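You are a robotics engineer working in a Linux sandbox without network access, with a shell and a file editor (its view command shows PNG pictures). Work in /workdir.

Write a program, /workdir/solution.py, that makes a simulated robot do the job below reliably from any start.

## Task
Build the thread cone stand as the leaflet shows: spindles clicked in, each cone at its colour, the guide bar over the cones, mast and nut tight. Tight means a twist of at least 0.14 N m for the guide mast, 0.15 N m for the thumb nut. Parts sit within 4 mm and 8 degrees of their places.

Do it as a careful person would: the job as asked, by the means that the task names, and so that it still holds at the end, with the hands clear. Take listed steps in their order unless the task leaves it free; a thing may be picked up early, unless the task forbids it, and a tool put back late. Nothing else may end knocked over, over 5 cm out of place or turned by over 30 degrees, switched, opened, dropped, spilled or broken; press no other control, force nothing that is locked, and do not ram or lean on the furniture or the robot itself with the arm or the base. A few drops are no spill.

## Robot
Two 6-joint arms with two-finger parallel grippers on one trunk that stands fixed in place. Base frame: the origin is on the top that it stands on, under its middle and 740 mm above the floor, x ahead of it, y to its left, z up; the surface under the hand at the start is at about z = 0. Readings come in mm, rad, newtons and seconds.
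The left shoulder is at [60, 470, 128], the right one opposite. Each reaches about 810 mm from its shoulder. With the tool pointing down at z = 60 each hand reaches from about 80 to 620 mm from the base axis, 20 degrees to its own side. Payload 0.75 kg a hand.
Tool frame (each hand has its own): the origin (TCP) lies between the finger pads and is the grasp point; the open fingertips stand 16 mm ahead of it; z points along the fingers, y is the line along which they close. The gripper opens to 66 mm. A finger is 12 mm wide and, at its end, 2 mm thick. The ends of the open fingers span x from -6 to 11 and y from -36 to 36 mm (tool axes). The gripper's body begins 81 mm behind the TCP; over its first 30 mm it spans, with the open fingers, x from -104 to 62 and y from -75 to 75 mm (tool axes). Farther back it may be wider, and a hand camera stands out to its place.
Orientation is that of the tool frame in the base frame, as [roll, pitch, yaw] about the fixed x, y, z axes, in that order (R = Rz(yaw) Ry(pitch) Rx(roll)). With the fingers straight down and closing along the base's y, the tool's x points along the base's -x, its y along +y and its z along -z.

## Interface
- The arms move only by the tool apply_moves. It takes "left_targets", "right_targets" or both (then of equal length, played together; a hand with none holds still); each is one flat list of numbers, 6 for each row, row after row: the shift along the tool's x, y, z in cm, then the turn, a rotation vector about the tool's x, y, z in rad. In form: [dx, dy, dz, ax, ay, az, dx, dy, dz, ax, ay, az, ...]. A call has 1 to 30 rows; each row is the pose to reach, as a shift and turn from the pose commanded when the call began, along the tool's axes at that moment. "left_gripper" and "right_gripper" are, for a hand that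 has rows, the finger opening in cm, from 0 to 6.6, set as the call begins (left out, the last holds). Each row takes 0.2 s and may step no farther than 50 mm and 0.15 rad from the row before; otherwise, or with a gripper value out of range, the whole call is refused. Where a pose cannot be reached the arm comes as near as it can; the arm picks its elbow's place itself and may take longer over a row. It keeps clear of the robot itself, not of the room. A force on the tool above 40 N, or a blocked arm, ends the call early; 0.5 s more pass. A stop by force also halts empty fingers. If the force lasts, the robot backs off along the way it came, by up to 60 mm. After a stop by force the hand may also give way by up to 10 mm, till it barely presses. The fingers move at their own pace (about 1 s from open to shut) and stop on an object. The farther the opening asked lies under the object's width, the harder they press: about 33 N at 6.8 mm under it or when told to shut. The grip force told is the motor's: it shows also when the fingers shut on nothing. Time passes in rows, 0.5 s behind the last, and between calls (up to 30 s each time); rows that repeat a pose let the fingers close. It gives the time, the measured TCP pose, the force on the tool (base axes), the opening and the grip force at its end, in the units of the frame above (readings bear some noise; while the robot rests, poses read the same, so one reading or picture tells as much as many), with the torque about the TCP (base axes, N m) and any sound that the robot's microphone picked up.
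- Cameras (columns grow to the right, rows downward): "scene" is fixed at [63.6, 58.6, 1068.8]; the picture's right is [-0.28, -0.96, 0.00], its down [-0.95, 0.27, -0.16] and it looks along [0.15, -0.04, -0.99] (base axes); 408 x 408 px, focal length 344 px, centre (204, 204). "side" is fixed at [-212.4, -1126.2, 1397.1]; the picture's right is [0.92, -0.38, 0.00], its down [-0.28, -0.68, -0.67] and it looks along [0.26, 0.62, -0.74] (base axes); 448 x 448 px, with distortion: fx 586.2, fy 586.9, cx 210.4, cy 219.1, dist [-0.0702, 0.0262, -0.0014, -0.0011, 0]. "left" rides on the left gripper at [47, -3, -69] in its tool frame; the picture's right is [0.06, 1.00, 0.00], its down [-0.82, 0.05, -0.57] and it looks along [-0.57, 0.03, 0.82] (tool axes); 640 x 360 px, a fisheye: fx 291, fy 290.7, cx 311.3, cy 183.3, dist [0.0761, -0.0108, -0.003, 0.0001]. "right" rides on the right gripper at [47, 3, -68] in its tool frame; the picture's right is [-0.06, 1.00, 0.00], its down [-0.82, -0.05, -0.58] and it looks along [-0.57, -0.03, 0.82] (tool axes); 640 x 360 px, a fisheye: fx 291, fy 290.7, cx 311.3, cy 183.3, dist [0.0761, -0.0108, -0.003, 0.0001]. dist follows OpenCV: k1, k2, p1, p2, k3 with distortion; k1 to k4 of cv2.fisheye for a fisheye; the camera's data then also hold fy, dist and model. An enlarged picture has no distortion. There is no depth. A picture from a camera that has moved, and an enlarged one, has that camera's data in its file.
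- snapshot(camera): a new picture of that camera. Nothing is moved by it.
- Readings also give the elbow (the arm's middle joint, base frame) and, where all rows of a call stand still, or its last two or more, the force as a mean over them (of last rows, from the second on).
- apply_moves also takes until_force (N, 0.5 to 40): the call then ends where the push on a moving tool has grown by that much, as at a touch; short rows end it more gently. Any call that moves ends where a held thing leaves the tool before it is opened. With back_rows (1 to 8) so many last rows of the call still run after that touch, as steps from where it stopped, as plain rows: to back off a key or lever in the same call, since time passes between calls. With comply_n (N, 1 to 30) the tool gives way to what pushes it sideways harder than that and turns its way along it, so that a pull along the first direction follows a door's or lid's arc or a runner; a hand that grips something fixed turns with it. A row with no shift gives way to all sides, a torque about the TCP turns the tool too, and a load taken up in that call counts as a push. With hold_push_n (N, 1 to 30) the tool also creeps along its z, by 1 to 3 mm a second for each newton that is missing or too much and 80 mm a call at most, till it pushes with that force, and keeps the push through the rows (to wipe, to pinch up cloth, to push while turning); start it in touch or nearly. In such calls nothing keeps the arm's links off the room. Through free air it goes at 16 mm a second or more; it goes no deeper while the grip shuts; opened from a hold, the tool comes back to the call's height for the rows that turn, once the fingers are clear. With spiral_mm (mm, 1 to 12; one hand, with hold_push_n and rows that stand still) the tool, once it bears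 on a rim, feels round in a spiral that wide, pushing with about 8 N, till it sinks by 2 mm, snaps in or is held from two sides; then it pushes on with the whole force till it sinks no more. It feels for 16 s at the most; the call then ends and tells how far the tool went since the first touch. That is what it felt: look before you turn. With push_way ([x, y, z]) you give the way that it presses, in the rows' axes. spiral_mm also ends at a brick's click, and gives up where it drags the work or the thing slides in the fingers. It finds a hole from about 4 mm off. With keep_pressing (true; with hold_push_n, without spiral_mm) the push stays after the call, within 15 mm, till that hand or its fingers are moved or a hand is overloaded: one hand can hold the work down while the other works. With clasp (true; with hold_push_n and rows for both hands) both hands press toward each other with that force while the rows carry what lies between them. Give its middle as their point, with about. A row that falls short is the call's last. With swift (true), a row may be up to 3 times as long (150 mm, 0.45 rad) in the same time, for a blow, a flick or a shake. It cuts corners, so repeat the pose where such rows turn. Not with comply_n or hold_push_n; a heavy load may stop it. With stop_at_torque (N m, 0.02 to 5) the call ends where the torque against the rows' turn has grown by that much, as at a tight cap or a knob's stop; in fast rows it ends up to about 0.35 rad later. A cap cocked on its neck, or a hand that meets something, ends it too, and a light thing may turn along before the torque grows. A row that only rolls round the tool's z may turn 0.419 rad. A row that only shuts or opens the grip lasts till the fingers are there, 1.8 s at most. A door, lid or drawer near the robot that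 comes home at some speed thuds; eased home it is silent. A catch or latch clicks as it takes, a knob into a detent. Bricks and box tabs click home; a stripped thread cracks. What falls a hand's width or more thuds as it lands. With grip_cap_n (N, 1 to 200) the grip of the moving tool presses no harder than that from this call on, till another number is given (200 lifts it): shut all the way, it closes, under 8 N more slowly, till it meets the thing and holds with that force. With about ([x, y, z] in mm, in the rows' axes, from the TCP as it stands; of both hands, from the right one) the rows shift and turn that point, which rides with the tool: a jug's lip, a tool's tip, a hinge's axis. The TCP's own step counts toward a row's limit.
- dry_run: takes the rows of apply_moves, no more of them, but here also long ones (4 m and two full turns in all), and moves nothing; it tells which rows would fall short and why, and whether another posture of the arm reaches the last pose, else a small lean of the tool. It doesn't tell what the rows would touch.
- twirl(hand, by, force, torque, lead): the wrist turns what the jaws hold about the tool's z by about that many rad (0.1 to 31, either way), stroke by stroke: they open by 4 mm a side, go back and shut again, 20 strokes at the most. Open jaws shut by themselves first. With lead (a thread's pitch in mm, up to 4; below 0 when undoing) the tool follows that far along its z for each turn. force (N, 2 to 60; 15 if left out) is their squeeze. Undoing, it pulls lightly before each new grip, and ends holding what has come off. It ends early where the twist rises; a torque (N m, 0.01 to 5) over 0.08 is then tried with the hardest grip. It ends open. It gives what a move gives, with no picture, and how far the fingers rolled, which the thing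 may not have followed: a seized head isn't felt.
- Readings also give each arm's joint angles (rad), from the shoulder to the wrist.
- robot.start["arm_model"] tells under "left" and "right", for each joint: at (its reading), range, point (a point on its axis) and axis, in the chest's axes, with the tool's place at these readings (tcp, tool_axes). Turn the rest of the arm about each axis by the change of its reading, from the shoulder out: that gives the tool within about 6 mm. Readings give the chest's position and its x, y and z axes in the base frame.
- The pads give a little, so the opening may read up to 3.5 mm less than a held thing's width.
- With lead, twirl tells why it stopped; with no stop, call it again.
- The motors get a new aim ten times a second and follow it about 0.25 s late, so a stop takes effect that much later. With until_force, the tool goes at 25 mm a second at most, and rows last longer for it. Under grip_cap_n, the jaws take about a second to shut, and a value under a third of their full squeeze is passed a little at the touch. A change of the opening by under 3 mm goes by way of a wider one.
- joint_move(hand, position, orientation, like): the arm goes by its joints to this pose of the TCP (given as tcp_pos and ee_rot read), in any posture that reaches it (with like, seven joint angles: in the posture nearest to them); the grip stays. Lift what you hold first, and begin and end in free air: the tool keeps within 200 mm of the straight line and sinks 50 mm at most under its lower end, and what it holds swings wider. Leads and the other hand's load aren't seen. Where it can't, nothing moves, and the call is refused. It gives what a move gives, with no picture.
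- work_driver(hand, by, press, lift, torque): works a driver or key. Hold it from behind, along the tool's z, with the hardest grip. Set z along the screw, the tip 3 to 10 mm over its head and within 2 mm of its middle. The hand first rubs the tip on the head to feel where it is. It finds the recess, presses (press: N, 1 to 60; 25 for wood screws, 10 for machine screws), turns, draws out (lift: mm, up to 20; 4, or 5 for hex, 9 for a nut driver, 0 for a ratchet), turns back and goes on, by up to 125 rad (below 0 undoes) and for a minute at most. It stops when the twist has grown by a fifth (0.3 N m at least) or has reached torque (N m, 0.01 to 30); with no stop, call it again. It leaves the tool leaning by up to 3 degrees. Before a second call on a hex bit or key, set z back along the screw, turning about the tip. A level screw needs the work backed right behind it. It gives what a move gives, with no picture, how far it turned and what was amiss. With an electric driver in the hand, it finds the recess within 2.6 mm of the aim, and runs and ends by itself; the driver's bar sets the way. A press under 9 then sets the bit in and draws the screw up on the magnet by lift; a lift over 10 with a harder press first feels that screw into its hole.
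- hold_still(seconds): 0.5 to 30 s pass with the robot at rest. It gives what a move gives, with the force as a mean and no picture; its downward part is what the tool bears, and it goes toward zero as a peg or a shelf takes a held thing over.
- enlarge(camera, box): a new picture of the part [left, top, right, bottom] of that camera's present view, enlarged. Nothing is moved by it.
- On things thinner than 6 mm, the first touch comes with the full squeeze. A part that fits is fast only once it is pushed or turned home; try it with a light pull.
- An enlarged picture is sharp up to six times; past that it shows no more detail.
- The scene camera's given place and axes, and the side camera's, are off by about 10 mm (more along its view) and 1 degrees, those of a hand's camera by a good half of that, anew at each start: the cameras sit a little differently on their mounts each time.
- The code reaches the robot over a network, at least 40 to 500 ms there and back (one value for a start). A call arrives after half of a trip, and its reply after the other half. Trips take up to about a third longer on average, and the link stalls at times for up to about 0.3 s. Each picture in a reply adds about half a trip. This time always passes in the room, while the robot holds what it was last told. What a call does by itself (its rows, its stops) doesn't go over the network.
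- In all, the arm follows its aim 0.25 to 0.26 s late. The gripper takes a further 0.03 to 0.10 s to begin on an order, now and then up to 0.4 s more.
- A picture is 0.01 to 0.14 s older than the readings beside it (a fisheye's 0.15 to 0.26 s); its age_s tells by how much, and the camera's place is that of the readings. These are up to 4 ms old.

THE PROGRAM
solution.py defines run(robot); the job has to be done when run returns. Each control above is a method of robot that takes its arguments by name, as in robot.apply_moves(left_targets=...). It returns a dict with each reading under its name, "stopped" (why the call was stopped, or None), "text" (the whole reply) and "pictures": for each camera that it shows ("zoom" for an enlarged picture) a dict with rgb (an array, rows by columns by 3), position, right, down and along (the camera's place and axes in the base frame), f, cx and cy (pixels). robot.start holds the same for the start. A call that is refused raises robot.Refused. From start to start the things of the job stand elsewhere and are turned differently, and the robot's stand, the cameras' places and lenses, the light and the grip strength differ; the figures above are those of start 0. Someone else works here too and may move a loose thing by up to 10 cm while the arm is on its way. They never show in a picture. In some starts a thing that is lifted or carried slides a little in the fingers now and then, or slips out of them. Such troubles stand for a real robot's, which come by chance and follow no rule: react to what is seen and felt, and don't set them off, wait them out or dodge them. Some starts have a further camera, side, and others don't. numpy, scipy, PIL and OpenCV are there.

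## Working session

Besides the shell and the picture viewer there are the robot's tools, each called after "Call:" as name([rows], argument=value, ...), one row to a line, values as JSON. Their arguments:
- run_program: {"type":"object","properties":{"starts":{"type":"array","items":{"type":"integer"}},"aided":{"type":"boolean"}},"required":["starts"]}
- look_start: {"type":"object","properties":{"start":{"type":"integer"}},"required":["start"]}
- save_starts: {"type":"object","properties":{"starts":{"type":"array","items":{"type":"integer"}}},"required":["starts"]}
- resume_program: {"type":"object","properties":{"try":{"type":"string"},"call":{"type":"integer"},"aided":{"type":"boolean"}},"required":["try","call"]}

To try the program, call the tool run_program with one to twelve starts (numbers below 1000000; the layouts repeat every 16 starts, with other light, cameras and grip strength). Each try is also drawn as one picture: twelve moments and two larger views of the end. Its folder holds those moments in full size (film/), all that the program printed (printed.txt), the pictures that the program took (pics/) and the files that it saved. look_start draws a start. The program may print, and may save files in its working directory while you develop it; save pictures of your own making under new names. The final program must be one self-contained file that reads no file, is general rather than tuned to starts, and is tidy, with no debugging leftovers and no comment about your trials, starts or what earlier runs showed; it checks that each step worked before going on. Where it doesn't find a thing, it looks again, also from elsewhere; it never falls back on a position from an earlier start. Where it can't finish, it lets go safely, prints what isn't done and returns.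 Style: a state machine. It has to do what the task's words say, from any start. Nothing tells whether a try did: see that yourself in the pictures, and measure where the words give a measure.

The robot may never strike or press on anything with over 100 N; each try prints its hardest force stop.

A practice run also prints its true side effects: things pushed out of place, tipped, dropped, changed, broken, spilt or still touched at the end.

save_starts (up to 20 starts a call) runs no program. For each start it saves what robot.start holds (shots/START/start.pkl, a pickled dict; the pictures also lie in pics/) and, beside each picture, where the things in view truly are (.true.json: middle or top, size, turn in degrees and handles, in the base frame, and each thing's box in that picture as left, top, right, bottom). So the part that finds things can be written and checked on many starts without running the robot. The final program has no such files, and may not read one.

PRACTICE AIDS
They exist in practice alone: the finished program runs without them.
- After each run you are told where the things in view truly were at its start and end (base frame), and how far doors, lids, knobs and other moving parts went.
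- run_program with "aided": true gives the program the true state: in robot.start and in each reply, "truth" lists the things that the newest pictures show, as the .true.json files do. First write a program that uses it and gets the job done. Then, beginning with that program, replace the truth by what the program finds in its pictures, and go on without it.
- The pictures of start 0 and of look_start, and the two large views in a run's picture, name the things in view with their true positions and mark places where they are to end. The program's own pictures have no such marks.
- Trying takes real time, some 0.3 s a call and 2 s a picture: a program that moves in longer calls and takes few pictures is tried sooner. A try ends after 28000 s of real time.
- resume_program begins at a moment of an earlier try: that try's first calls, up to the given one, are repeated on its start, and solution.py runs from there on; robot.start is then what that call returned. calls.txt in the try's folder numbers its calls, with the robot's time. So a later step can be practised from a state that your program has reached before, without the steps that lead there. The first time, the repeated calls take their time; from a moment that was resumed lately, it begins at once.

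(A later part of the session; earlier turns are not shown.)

```bash
cd /workdir && ls runs | tail -5 && grep -v "look\|CHOOSE" runs/022_start8/notes.txt | cut -c1-260 | tail -n +4 | awk 'NR<=400' | grep -v "settle\|shut" | cut -c1-215
```

```text
020_start4
021_start8
022_start10
022_start4
022_start8
[31] PICK t=83 real 54 left mast -> mast h=140 lean=30
[36]   fit MAST 0.60 moved [ 0.8 -0.4 -0.9] [-0.3 -0.3  0. ] at [120.6 190.    8.6] [-0.3  0.3] sd [0.15, 0.12, 0.16]
[42]   fit MAST 0.58 moved [ 1.1 -0.5 -0.2] [-0.4 -0.6 -0. ] at [120.6 189.1  35.8] [-0.7  0.4] sd [0.15, 0.13, 0.07]
[42] PLACE t=109 real 71 
[45]   fit MAST 0.64 moved [-0.1  0.2  0. ] [0. 0. 0.] at [-0.1  3.4 51.9] [ 0.4 -0.8] sd [0.13, 0.18, 0.07]
[55]   feed True gl0.3,1.2,41.8 st1.8,-5.2,46.6 st1.1,-2.0,42.8 st-0.1,0.5,39.2 st-0.3,0.9,39.4 st-0.6,-0.5,42.0 st1.1,-0.2,43.2 st0.1,-1.4,43.7 si-0.1,1.4,30.2(F2) 
[56]   lower  si-0.1,1.4,30.2(F2) si-0.1,1.3,30.3(F3) 
[58] INSPECT t=129 real 86 
[60]   fit MAST 0.68 moved [ 0.5 -0.9  0.3] [-1.3 -0.6 -0. ] at [ 0.4  0.4 30.6] [-0.2  0.3] sd [0.13, 0.18, 0.16]
[60] FASTEN t=129 real 88 
[69]   stroke 0.0 gl0.6,0.0,175.2 tw 0.05
[77]   stroke 0.0 gl-1.0,1.1,173.1 tw 0.04
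[85]   stroke 0.0 st1.6,0.2,176.0 tw 0.05
[91]   stroke 0.0 st0.2,-1.0,172.6 tw 0.04
[99]   reply apply_moves None stopped in row 16 (right hand): the torque grew by the amount asked; the co
[111]   stroke 0.2386249936447283 st-0.1,-1.0,175.7 0.17:0.26 0.22:0.24 0.27:0.29 0.33:0.25 0.37:0.32 0.43:0.20 0.48:0.20 0.53:0.20 0.58:0.19 0.63:0.26 0.68:0.28 0.73:0.30 tw 0.30
[113] PICK t=244 real 179 right spindle -> spindle at -118 mm h=54 lean=45
[118]   fit SPINDLE 0.66 moved [0.5 1.5 1.2] [ 1.  -0.4  0. ] at [-58.8 219.9  14.2] [-0.4 -1. ] sd [0.81, 1.73, 0.33]
[125]   fit SPINDLE 0.78 moved [-0.6 -0.4 -1.4] [-0.7  0.4  0. ] at [-59.7 219.1  42.3] [-0.  0.] sd [0.09, 0.16, 0.09]
[125] PLACE t=263 real 192 
[129]   fit SPINDLE 0.73 moved [0.2 0.  0. ] [ 0. -0.  0.] at [   1.2 -119.2   46.3] [-0.6  0.1] sd [0.16, 0.07, 0.09]
[134]   feed True gl-0.4,-116.9,29.3 st0.7,-117.2,29.0 si0.2,-118.0,22.2(F1) si-0.3,-118.5,17.1(F0) 
[136]   lower  si-0.3,-118.5,17.1(F0) si-0.3,-118.5,15.4(F2) si-0.6,-118.8,14.0(F3) 
[137]   reply apply_moves snap 
[137]   click  si-0.6,-118.8,14.0(F3) si-2.0,-118.6,13.3(F6) 
[139] INSPECT t=288 real 212 
[141]   fit SPINDLE 0.71 moved [-0.3  1.   0.9] [ 0.9 -0.8 -0. ] at [  -2.3 -117.6   14.2] [ 0.9 -0.1] sd [1.26, 0.33, 0.18]
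[141] PICK t=288 real 215 left spindle -> spindle at +50 mm h=54 lean=30
[146]   fit SPINDLE 0.75 moved [0.4 1.  0.5] [ 1.1 -0.6  0. ] at [-59.2 264.1  13.5] [-0.6 -1.1] sd [0.92, 1.7, 0.69]
[154]   fit SPINDLE 0.72 moved [-0.6 -0.4  0.3] [-0.1  0.2  0. ] at [-59.1 261.5  44. ] [-0.4 -0.6] sd [0.12, 0.2, 0.25]
[154] PLACE t=318 real 234 
[158]   fit SPINDLE 0.68 moved [-0.2 -0.1  0.1] [-0.2  0.1  0. ] at [-0.9 49.8 47.8] [0.1 0.1] sd [0.16, 0.13, 0.2]
[166]   feed True gl-0.2,51.4,29.4 st-1.0,48.6,30.2 st-0.6,48.6,30.3 st0.1,48.3,30.5 st0.3,49.6,29.3 si-0.4,51.1,22.9(F2) si-0.6,51.5,19.7(F2) 
[168]   reply apply_moves snap 
[169]   lower  si-0.6,51.5,19.7(F2) gl-0.4,51.4,15.8 si-0.7,51.0,13.0(F8) si-0.7,51.2,12.9(F7) 
[169]   click  si-0.7,51.2,12.9(F7) 
[171] INSPECT t=343 real 255 
[173]   fit SPINDLE 0.79 moved [ 0.4 -0.9  0.3] [-0.5  0.   0. ] at [-0.3 50.3 13.3] [ 0.4 -0.2] sd [1.05, 0.79, 0.51]
[173] PICK t=343 real 258 left spindle -> spindle at +118 mm h=54 lean=20
[176]   fit SPINDLE 0.70 moved [ 1.1 -0.5 -0.3] [-0.1 -0.2  0. ] at [-58.5 352.8  12.7] [-0.2  0.1] sd [1.46, 1.14, 0.86]
[185]   fit SPINDLE 0.76 moved [ 0.   0.5 -0.4] [0.4 0.1 0. ] at [-58.7 352.3  43.5] [-0.2 -0.2] sd [0.23, 0.18, 0.41]
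[185] PLACE t=361 real 271 
[188]   fit SPINDLE 0.79 moved [-0.  -0.1 -0.2] [ 0.   0.2 -0. ] at [ -0.6 116.8  45.4] [ 0.1 -0.1] sd [0.18, 0.19, 0.35]
[192]   feed True gl0.0,117.3,29.1 si-0.4,118.4,22.6(F4) si-1.4,120.0,16.9(F1) 
[195]   reply apply_moves snap 
[195]   lower  si-1.4,120.0,16.9(F1) si-1.3,120.2,14.9(F3) si-1.4,120.2,13.2(F6) si-1.2,119.8,12.3(F3) 
[195]   click  si-1.2,119.8,12.3(F3) 
[197] INSPECT t=381 real 290 
[199]   fit SPINDLE 0.84 moved [ 1.1 -1.2  0.1] [-0.4 -0.2  0. ] at [ -0.  118.5  12.3] [ 0.5 -0.6] sd [0.83, 0.93, 0.67]
[199] PICK t=381 real 293 left spindle -> spindle at -50 mm h=49 lean=53
[203]   fit SPINDLE 0.73 moved [-2.8 -0.5  0. ] [-0.2 -0.2  0. ] at [-62.6 307.4  13. ] [-0.2  0.2] sd [1.83, 0.38, 0.07]
[211]   fit SPINDLE 0.54 moved [ 2.3  0.3 -0.1] [ 0.2 -1.   0. ] at [-58.8 308.7  43.5] [-1.8  0.1] sd [0.6, 0.15, 0.36]
[211] PLACE t=403 real 308 
[216]   fit SPINDLE 0.62 moved [-0.9  0.1  0.5] [-0.2  0.2  0. ] at [ -2.6 -49.9  45.4] [ 0.8 -0.1] sd [0.45, 0.09, 0.25]
[222]   feed False gl-1.1,-48.9,27.5 st-0.1,-50.0,29.1 st0.5,-50.9,31.0 si0.2,-50.4,24.5(F3) si0.0,-50.8,23.7(F4) 
[226]   fit SPINDLE 0.63 moved [-0.3  0.3 -0.1] [ 0.3  0.3 -0. ] at [ -2.6 -49.   47.3] [0.7 0. ] sd [0.47, 0.09, 0.26]
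[236]   feed True gl0.2,-48.3,27.2 st-0.9,-49.5,27.3 st-0.8,-51.1,29.6 st-0.2,-51.6,30.0 st-0.1,-52.3,29.9 st-0.2,-51.7,27.9 st0.3,-51.1,27.5 st0.3,-51.0,27.4 si-0.6,-49.4,20.5(F2) 
[238]   lower  si-0.6,-49.4,20.5(F2) gl-0.7,-49.7,14.7 si-0.3,-49.9,14.5(F4) 
[239]   reply apply_moves snap 
[239]   click  si-0.3,-49.9,14.5(F4) si0.8,-49.6,13.5(F2) 
[241] INSPECT t=449 real 345 
[243]   fit SPINDLE 0.60 moved [ 0.5 -0.4  2.4] [-0.9  0.  -0. ] at [  1.3 -49.9  16. ] [-0.1  0.1] sd [1.41, 0.21, 0.07]
[243] PICK t=449 real 350 right adapter -> adapter at -118 mm h=23 lean=15
[249]   fit ADAPTER 0.86 moved [0.5 0.6 0.1] [0.2 0.2 0. ] at [-198.9   74.2    0.1] [ 0.2 -0.2] sd [0.05, 0.07, 0.15]
[258]   fit ADAPTER 0.82 moved [-0.4  0.   0.1] [-0.1 -0.   0. ] at [-200.3   73.7   30.5] [ 0.  -0.1] sd [0.06, 0.08, 0.1]
[258] PLACE t=482 real 368 
[261]   fit ADAPTER 0.84 moved [ 0.  -0.1  0. ] [-0.1  0.  -0. ] at [   9.6 -109.7  116.5] [0. 0.] sd [0.07, 0.06, 0.1]
[262]   fit SPINDLE 0.51 moved [0. 0. 0.] [-0.   0.5  0. ] at [  -2.3 -117.6   14.2] [ 1.4 -0.1] sd [0.0, 0.0, 0.0]
[273]   feed True gl-1.3,-116.7,98.1 st-0.8,-115.9,97.6 st-0.7,-116.3,97.2 st-1.0,-116.8,97.0 st-0.5,-118.2,96.4 st0.6,-117.4,97.4 st0.7,-117.9,97.0 st-0.2,-118.0,96.1 si-0.9,-117.9,91.2(F1) si-0.6,-117.9,86.4(F1) 
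[276]   lower  si-0.6,-117.9,86.4(F1) gl-0.8,-117.5,27.9 si-0.7,-117.7,26.2(F3) si-0.7,-117.9,25.1(F7) 
[278] INSPECT t=512 real 392 
[280]   fit ADAPTER 0.88 moved [ 0.2 -0.  -0.1] [ 1.1 -0.9  0. ] at [  -0.5 -117.9   25. ] [-0.1 -0.1] sd [0.07, 0.06, 0.17]
[280] PICK t=512 real 397 left adapter -> adapter at +50 mm h=23 lean=-30
[284]   fit ADAPTER 0.88 moved [ 0.5 -0.5  0.1] [-0.1  0.   0. ] at [  3.4 277.3   9.1] [0.  0.1] sd [0.04, 0.04, 0.18]
[293]   fit ADAPTER 0.90 moved [ 0.5 -0.4 -0.1] [-0.3  0.2 -0. ] at [  4.3 276.9  39.9] [-0.3  0.3] sd [0.08, 0.06, 0.17]
[293] PLACE t=538 real 414 
[297]   fit ADAPTER 0.90 moved [ 0.   0.  -0.2] [-0.  -0.1 -0. ] at [ -0.2  77.6 114.9] [ 0.1 -0.1] sd [0.09, 0.05, 0.17]
[298]   fit SPINDLE 0.90 moved [0. 0. 0.] [-0.3 -0.5 -0. ] at [-0.3 50.3 13.3] [-0.1  0.1] sd [0.0, 0.0, 0.0]
[304]   feed True gl-1.5,50.6,98.0 st0.2,49.9,98.5 st0.6,49.3,98.1 st-0.3,49.9,97.2 si-0.7,51.0,90.2(F2) 
[307]   lower  si-0.7,51.0,90.2(F2) gl-0.4,50.9,28.3 si-0.6,50.7,25.4(F2) si-0.3,50.9,24.9(F7) 
[309] INSPECT t=566 real 438 
[311]   fit ADAPTER 0.94 moved [-0.3 -0.4 -0.2] [-1.1 -0.3  0. ] at [-0.6 50.5 24.7] [-0.   0.1] sd [0.04, 0.04, 0.18]
[311] PICK t=566 real 443 left adapter -> adapter at +118 mm h=23 lean=15
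[315]   fit ADAPTER 0.86 moved [ 0.1 -0.2  0.7] [-0.1 -0.3  0. ] at [136.6 265.8   9.7] [-0.3  0.1] sd [0.08, 0.05, 0.16]
[322]   fit ADAPTER 0.76 moved [ 0.3  0.1 -0.1] [ 0.3  0.2 -0. ] at [138.6 265.7  41.8] [-0.2 -0.1] sd [0.08, 0.06, 0.13]
[322] PLACE t=588 real 459 
[325]   fit ADAPTER 0.81 moved [ 0.  -0.1 -0. ] [ 0. -0.  0.] at [  9.  109.1 116.2] [-0.1  0.1] sd [0.07, 0.07, 0.12]
[326]   fit SPINDLE 0.88 moved [0. 0. 0.] [ 0.1  0.1 -0. ] at [ -0.  118.5  12.3] [ 0.6 -0.6] sd [0.0, 0.0, 0.0]
[336]   feed True gl0.9,116.8,98.6 st0.7,116.9,97.9 st1.1,116.7,97.8 st1.0,116.8,97.6 st0.9,116.9,97.4 st0.9,117.0,97.3 st0.8,117.1,96.9 si1.2,117.6,91.4(F3) si0.5,117.9,87.7(F1) 
[338]   lower  si0.5,117.9,87.7(F1) gl0.3,118.5,26.7 si0.5,118.3,25.5(F6) 
[340] INSPECT t=613 real 483 
[342]   fit ADAPTER 0.86 moved [ 0.3 -0.1 -0.8] [-0.8 -0.9 -0. ] at [  0.8 118.2  24.7] [-0.2  0.1] sd [0.07, 0.07, 0.18]
[342] PICK t=613 real 486 left adapter -> adapter at -50 mm h=23 lean=60
[346]   fit ADAPTER 0.81 moved [-0.8 -0.5  0.2] [-0.1  0.9 -0. ] at [-121.8  282.7    6.4] [-20.7   0.1] sd [0.17, 0.04, 0.11]
[351]   fit ADAPTER 0.78 moved [ 0.6 -0.   0.4] [ 0.3 -0.6  0.1] at [-120.3  282.    35.4] [-21.7   0. ] sd [0.17, 0.06, 0.08]
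[351] PLACE t=632 real 498 
[356]   fit ADAPTER 0.86 moved [-0. -0. -0.] [-0.1 -0.3 -0. ] at [ -1.7 -50.2 112.9] [ 0.1 -0.3] sd [0.17, 0.05, 0.04]
[357]   fit SPINDLE 0.37 moved [0. 0. 0.] [-0.  -0.1 -0. ] at [  1.3 -49.9  16. ] [-0.2  0.1] sd [0.0, 0.0, 0.0]
[357]   fit SPINDLE 0.38 moved [0. 0. 0.] [-0.1 -2.5 -0. ] at [  1.3 -49.9  16. ] [-2.5  0.1] sd [0.0, 0.0, 0.0]
[360]   feed True gl-0.4,-49.9,96.7 si-0.1,-49.6,86.3(F0) 
[362]   lower  si-0.1,-49.6,86.3(F0) gl-0.1,-49.1,26.6 si0.0,-49.1,25.2(F4) 
[364] INSPECT t=661 real 526 
[366]   fit ADAPTER 0.87 moved [ 0.1 -0.4 -0.2] [-1.1 -0.5 -0. ] at [  0.1 -49.5  25. ] [-0.4 -0. ] sd [0.26, 0.05, 0.04]
[366] PICK t=661 real 531 right red cone -> red cone at -50 mm h=56 lean=15
[373]   fit CONE 0.77 moved [ 0.4  1.  -0.1] [ 0.  -0.1  0. ] at [ -79.3 -230.1    8.9] [-0.1 -0. ] sd [0.07, 0.07, 0.15]
[379]   fit CONE 0.78 moved [0.1 0.2 0.3] [ 0.  -0.6 -0. ] at [ -80.  -230.6   38.3] [-0.5 -0. ] sd [0.08, 0.07, 0.09]
[379] PLACE t=703 real 558 
[382]   fit CONE 0.74 moved [ 0.1  0.  -0.1] [-0.1 -0.   0. ] at [  0.2 -51.6 115.6] [0.  0.4] sd [0.07, 0.08, 0.09]
[386]   feed True gl0.2,-50.4,97.6 si0.2,-50.1,91.3(F1) si-0.4,-50.5,87.4(F2) 
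[389]   lower  si-0.4,-50.5,87.4(F2) gl-0.7,-50.7,34.9 si-0.0,-50.0,33.2(F6) si-0.0,-50.0,33.2(F6) 
[391] INSPECT t=723 real 578 
[393]   fit CONE 0.76 moved [-0.   0.3 -0.7] [ 0.8 -0.5 -0. ] at [ -0.  -49.7  32.5] [ 0.1 -0. ] sd [0.06, 0.08, 0.14]
[393] PICK t=723 real 583 right black cone -> black cone at -118 mm h=56 lean=15
[396]   fit CONE 0.73 moved [-0.1  0.6 -0. ] [0.1 0.  0. ] at [  30.3 -223.2    9. ] [ 0.  -0.1] sd [0.06, 0.08, 0.15]
[401]   fit CONE 0.70 moved [-0.2 -0.6  0.1] [-0.1 -0.1 -0. ] at [  29.2 -222.6   37.9] [-0.1 -0.3] sd [0.07, 0.09, 0.1]
[401] PLACE t=738 real 595 
[404]   fit CONE 0.77 moved [-0.1 -0.  -0. ] [ 0. -0. -0.] at [  -0.5 -119.2  113.6] [0.2 0.1] sd [0.08, 0.08, 0.09]
[409]   feed True gl-0.6,-118.9,98.7 st0.8,-118.6,99.4 st0.7,-117.3,99.8 si0.4,-116.7,90.7(F1) 
[412]   lower  si0.4,-116.7,90.7(F1) gl1.4,-116.8,36.2 si0.7,-117.5,33.3(F5) si0.5,-117.6,33.3(F4) 
[414] INSPECT t=759 real 615 
[416]   fit CONE 0.74 moved [ 0.5  0.5 -0.5] [ 1.1 -0.8  0. ] at [   1.  -117.1   32.8] [-0.1 -0.1] sd [0.07, 0.07, 0.15]
[416] PICK t=759 real 619 right amber cone -> amber cone at +50 mm h=56 lean=45
[420]   fit CONE 0.75 moved [-0.2  0.1  0.2] [0.3 0.4 0. ] at [  36.3 -298.     9.2] [ 0.4 -0.3] sd [0.07, 0.07, 0.07]
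[428]   fit CONE 0.69 moved [ 0.  -0.3 -0.4] [-0.4 -0.4 -0. ] at [  37.1 -298.2   38.5] [-0.4 -0. ] sd [0.08, 0.08, 0.04]
[428] PLACE t=779 real 631 
[432]   fit CONE 0.71 moved [-0.2 -0.  -0.2] [-0.1  0.1  0. ] at [ -2.9  46.9 115.7] [0.6 0.4] sd [0.1, 0.06, 0.04]
[435]   feed True gl0.9,50.1,97.8 si0.9,49.0,88.2(F2) 
[438]   lower  si0.9,49.0,88.2(F2) gl1.0,50.2,34.8 si1.7,50.3,33.1(F7) si2.0,50.2,33.0(F9) 
[440] INSPECT t=807 real 656 
[442]   fit CONE 0.72 moved [-0.5  0.4 -0.2] [0.7 0.1 0. ] at [ 1.5 50.6 32.8] [-0.  0.] sd [0.08, 0.05, 0.06]
[442] PICK t=807 real 659 right cream cone -> cream cone at +118 mm h=56 lean=30
[446]   fit CONE 0.83 moved [-0.1  0.3  0.7] [0.4 0.2 0. ] at [ -11.6 -382.9    9.7] [ 0.2 -0.4] sd [0.06, 0.07, 0.11]
[451]   fit CONE 0.77 moved [-0.3 -0.8 -0.5] [-0.7  0.1  0. ] at [ -11.6 -384.6   36.9] [0.3 0.4] sd [0.06, 0.07, 0.06]
[451] PLACE t=829 real 676 
[454]   fit CONE 0.77 moved [-0.1 -0.1 -0.1] [0.1 0.  0. ] at [ -0.5 117.  117.1] [-0.   0.3] sd [0.06, 0.07, 0.06]
[460]   feed True gl-1.9,117.6,93.7 gl-2.3,118.2,98.6 st-1.1,118.3,98.5 st0.0,117.8,98.7 si0.7,117.6,88.6(F0) 
[462]   lower  si0.7,117.6,88.6(F0) gl-0.1,116.6,33.5 si0.1,117.2,33.3(F6) 
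[464] INSPECT t=852 real 696 
[466]   fit CONE 0.78 moved [ 0.3  0.9 -0.1] [ 1.6 -1.1 -0. ] at [  0.4 118.1  33.2] [-0.1 -0.4] sd [0.06, 0.07, 0.11]
[466] PICK t=852 real 698 right bar -> bar h=12.5 lean=-25
[470]   fit BAR 0.60 moved [ 0.1 -0.  -0.5] [-0.1  0.1  0.1] at [135.5  -9.1  19. ] [0.1 0.1] sd [0.07, 0.08, 0.16]
[475]   fit BAR 0.76 moved [ 0.3 -0.1 -0.1] [-0.4  0.1  0.2] at [137.2  -8.5  50. ] [-0.   0.4] sd [0.07, 0.05, 0.11]
[475] PLACE t=871 real 713 
[478]   fit BAR 0.78 moved [-0.  0.  0.] [ 0.   0.1 -0. ] at [-18.4 -18.6 213.8] [ 0.1 -0. ] sd [0.07, 0.05, 0.11]
[479]   fit MAST 0.84 moved [0. 0. 0.] [0.  0.3 0. ] at [-0.  0. 25.] [ 0.3 -0. ] sd [0.0, 0.0, 0.0]
[482]   feed True gl0.8,-0.3,195.6 si1.7,0.7,185.6(F1) 
[484]   lower  si1.7,0.7,185.6(F1) gl1.2,0.5,176.1 si1.5,1.0,175.1(F6) 
[486] INSPECT t=888 real 733 
[488]   fit BAR 0.58 moved [-0.3 -0.4 -0.3] [ 0.   0.  -0.1] at [  1.2   0.6 174.7] [0.9 0.9] sd [0.05, 0.08, 0.16]
[488] PICK t=888 real 735 right nut -> nut h=12 lean=0
[491]   fit NUT 0.68 moved [ 0.4 -0.3  0.7] [-3.2 -1.6  0. ] at [ 150.  -197.5    9.7] [-1.6  3.2] sd [0.09, 0.1, 0.24]
[496]   fit NUT 0.70 moved [-0.2  0.7 -0.9] [3.3 1.8 0. ] at [ 151.3 -195.2   39.4] [-0.2  0.1] sd [0.09, 0.19, 0.2]
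[496] PLACE t=901 real 747 
[500]   fit NUT 0.70 moved [ 0.1  0.1 -0.1] [ 0.4  0.1 -0. ] at [ -1.9  10.1 214.5] [ 0.4 -0.4] sd [0.08, 0.19, 0.19]
[501]   fit MAST 0.82 moved [0. 0. 0.] [-0.2 -0.1  0. ] at [-0.  0. 25.] [-0.1  0.2] sd [0.0, 0.0, 0.0]
[512]   feed False gl0.6,0.2,197.0 st0.5,0.0,197.0 st0.3,-0.1,197.4 st-0.9,0.6,197.5 st-1.0,0.6,197.7 st-1.0,0.5,197.8 st-1.1,0.4,197.9 st-1.0,0.3,197.7 si-0.2,0.9,189.7(F2) si0.0,1.0,189.5(F9) 
[516]   fit NUT 0.72 moved [-0.2 -0.1  0.3] [ 1.1  0.1 -0. ] at [ -1.4   9.3 213.5] [ 0.4 -1.5] sd [0.08, 0.18, 0.19]
[517]   fit MAST 0.88 moved [0. 0. 0.] [-0.2 -0.   0. ] at [-0.  0. 25.] [-0.   0.2] sd [0.0, 0.0, 0.0]
[526]   feed False gl0.2,0.1,198.6 st-0.1,0.2,198.9 st-0.1,0.2,199.0 st-0.2,0.2,199.1 st-0.5,0.2,198.0 st-0.6,0.2,198.1 si-0.1,0.7,189.4(F9) si-0.0,0.7,189.4(F10) 
[530]   fit NUT 0.73 moved [-0.   0.1  0.1] [ 1.1  0.1 -0. ] at [  0.6  10.5 215.6] [ 0.3 -2.7] sd [0.08, 0.17, 0.18]
[531]   fit MAST 0.79 moved [0. 0. 0.] [-0.3 -0.1  0. ] at [-0.  0. 25.] [-0.1  0.3] sd [0.0, 0.0, 0.0]
[538]   feed False gl0.7,1.8,196.6 st0.6,1.7,197.0 st0.5,0.7,195.4 st0.7,0.5,195.4 si0.5,1.8,190.6(F-2) si0.1,1.3,189.9(F4) 
[542]   fit NUT 0.77 moved [ 0.   0.1 -0. ] [ 1.5  0.1 -0. ] at [ -0.3  10.4 216. ] [ 0.3 -4.2] sd [0.08, 0.16, 0.18]
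[543]   fit MAST 0.84 moved [0. 0. 0.] [ 0.2 -0.3 -0. ] at [-0.  0. 25.] [-0.3 -0.2] sd [0.0, 0.0, 0.0]
[554]   feed False gl0.2,1.3,197.9 st0.3,1.1,198.2 st-0.7,-0.0,196.1 st-0.9,-0.1,196.6 st-0.4,0.7,198.4 st-1.2,-1.2,193.9 st-1.6,-0.6,197.2 st-1.2,-0.3,197.5 si-0.0,1.2,190.2(F-2) si-0.2,1.0,189.0(F-0) 
[558]   fit NUT 0.72 moved [0.  0.1 0. ] [ 1.1  0.1 -0. ] at [ -0.3  10.2 215. ] [ 0.2 -5. ] sd [0.08, 0.16, 0.18]
[559]   fit MAST 0.83 moved [0. 0. 0.] [-0.2 -0.1  0. ] at [-0.  0. 25.] [-0.1  0.2] sd [0.0, 0.0, 0.0]
[570]   feed False gl-2.0,1.4,198.2 st-1.5,1.1,198.6 st-1.4,-0.5,195.8 st-1.4,0.4,197.7 st-2.2,0.4,197.2 st-2.5,-0.0,198.9 st-2.7,0.0,202.1 st-1.5,2.0,202.1 si-0.3,1.4,189.6(F-2) si-0.2,1.5,189.5(F10) 
[574]   fit NUT 0.74 moved [ 0.1 -0.7 -0.1] [-2.3 -0.2  0.1] at [  3.8   1.6 191.9] [1.4 0.6] sd [0.08, 0.14, 0.19]
[575]   fit MAST 0.00 moved [0. 0. 0.] [0. 0. 0.] at [-0.  0. 25.] [0. 0.] sd [0.0, 0.0, 0.0]
[575]   fit MAST 0.00 moved [0. 0. 0.] [0. 0. 0.] at [-0.  0. 25.] [0. 0.] sd [0.0, 0.0, 0.0]
[584]   feed False gl1.4,-0.0,189.8 gl-4.5,-0.9,195.7 st-3.8,-1.1,196.1 st-2.8,-1.7,196.1 st-2.7,-1.6,196.2 st-1.8,-1.8,197.8 si1.1,-4.3,191.4(F-5) si0.8,-4.1,191.3(F9) 
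[588]   fit NUT 0.70 moved [ 0.1 -0.7  0. ] [-0.7 -0.1  0. ] at [  3.4   9.7 192.3] [ 1.4 -0.1] sd [0.08, 0.16, 0.19]
[589]   fit MAST 0.00 moved [0. 0. 0.] [0. 0. 0.] at [-0.  0. 25.] [0. 0.] sd [0.0, 0.0, 0.0]
[589]   fit MAST 0.13 moved [0. 0. 0.] [-0.1  1.  -0. ] at [-0.  0. 25.] [1.  0.1] sd [0.0, 0.0, 0.0]
[600]   feed False gl-3.4,8.8,191.0 gl-4.4,1.8,189.9 gl-2.7,1.9,190.7 gl-0.8,1.9,190.9 gl6.2,-6.3,191.9 gl5.9,-6.8,191.9 gl3.7,-5.5,192.4 gl2.5,-3.9,193.3 si2.7,-3.0,193.8(F-10) si3.0,-3.8,192.6(F1) 
[602] TROUBLE the nut does not go onto its seat
[602] RECOVER t=1018 real 957 
```

View /workdir/runs/022_start8/film.png

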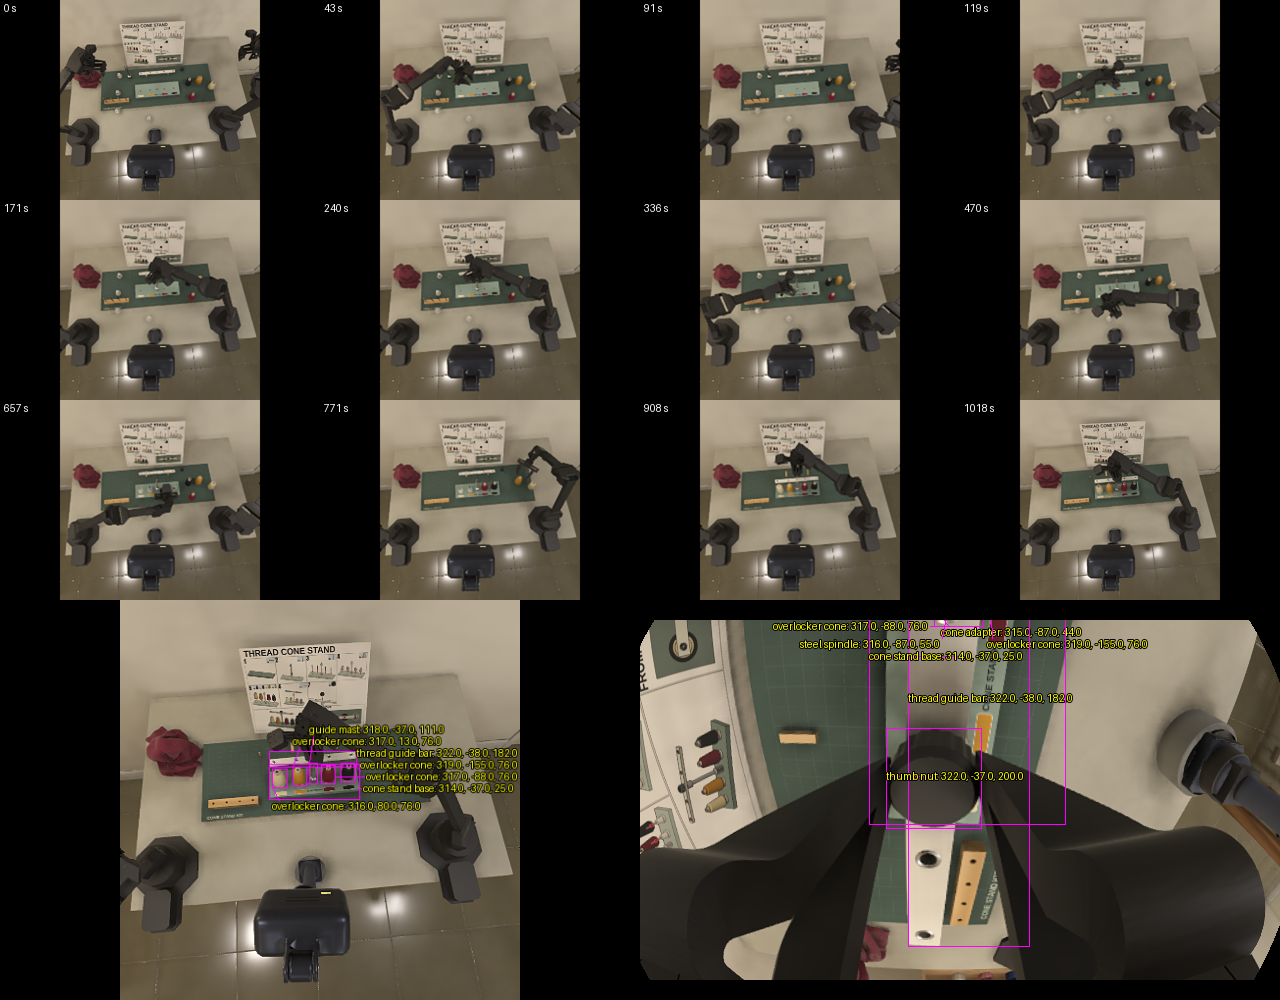

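```bash
cd /workdir; ls; wc -l src/* dev/*.py | tail -80; cat build.sh
```

```text
build.sh
dev
pics
runs
shots
solution.py
src
start0
tmp
    25 src/a_head.py
   202 src/b_geom.py
   349 src/c_arm.py
   221 src/d_locate.py
    49 src/e_fingers.py
   146 src/f_room.py
   278 src/g_shapes.py
   268 src/h_layout.py
   320 src/i_hand.py
   102 src/k_job.py
    28 dev/core.py
   113 dev/dj.py
    18 dev/e1.py
    28 dev/e2.py
    31 dev/e3.py
    17 dev/e4.py
    25 dev/e5.py
    13 dev/kin.py
    15 dev/kin2.py
    38 dev/p1.py
     5 dev/p2.py
    12 dev/plot.py
     8 dev/sh.py
    19 dev/t1.py
    13 dev/t2.py
    10 dev/t3.py
    38 dev/t4.py
    15 dev/tl.py
    71 dev/trk.py
    32 dev/trk2.py
    54 dev/trk3.py
    11 dev/ts.py
    19 dev/v1.py
    19 dev/v10.py
    24 dev/v11.py
    13 dev/v12.py
    30 dev/v13.py
    12 dev/v14.py
    10 dev/v15.py
     7 dev/v16.py
     8 dev/v17.py
    51 dev/v18.py
     8 dev/v19.py
    18 dev/v2.py
    15 dev/v20.py
    10 dev/v21.py
    18 dev/v22.py
    46 dev/v23.py
    10 dev/v24.py
    10 dev/v25.py
    14 dev/v26.py
     5 dev/v3.py
    16 dev/v4.py
    41 dev/v5.py
    13 dev/v6.py
    11 dev/v7.py
    13 dev/v8.py
    24 dev/v9.py
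    23 dev/vw.py
    15 dev/x1.py
    20 dev/x10.py
    28 dev/x2.py
    17 dev/x3.py
    13 dev/x4.py
    22 dev/x5.py
    16 dev/x6.py
    19 dev/x7.py
    26 dev/x8.py
    14 dev/x9.py
   164 dev/xl.py
    52 dev/xlib.py
     1 dev/y1.py
  3469 total
#!/bin/bash
# build.sh [experiment files...] : concatenates src (and experiments) into solution.py
cd /workdir; cat src/*.py "$@" > solution.py; python -c "import ast;ast.parse(open('solution.py').read())"
```

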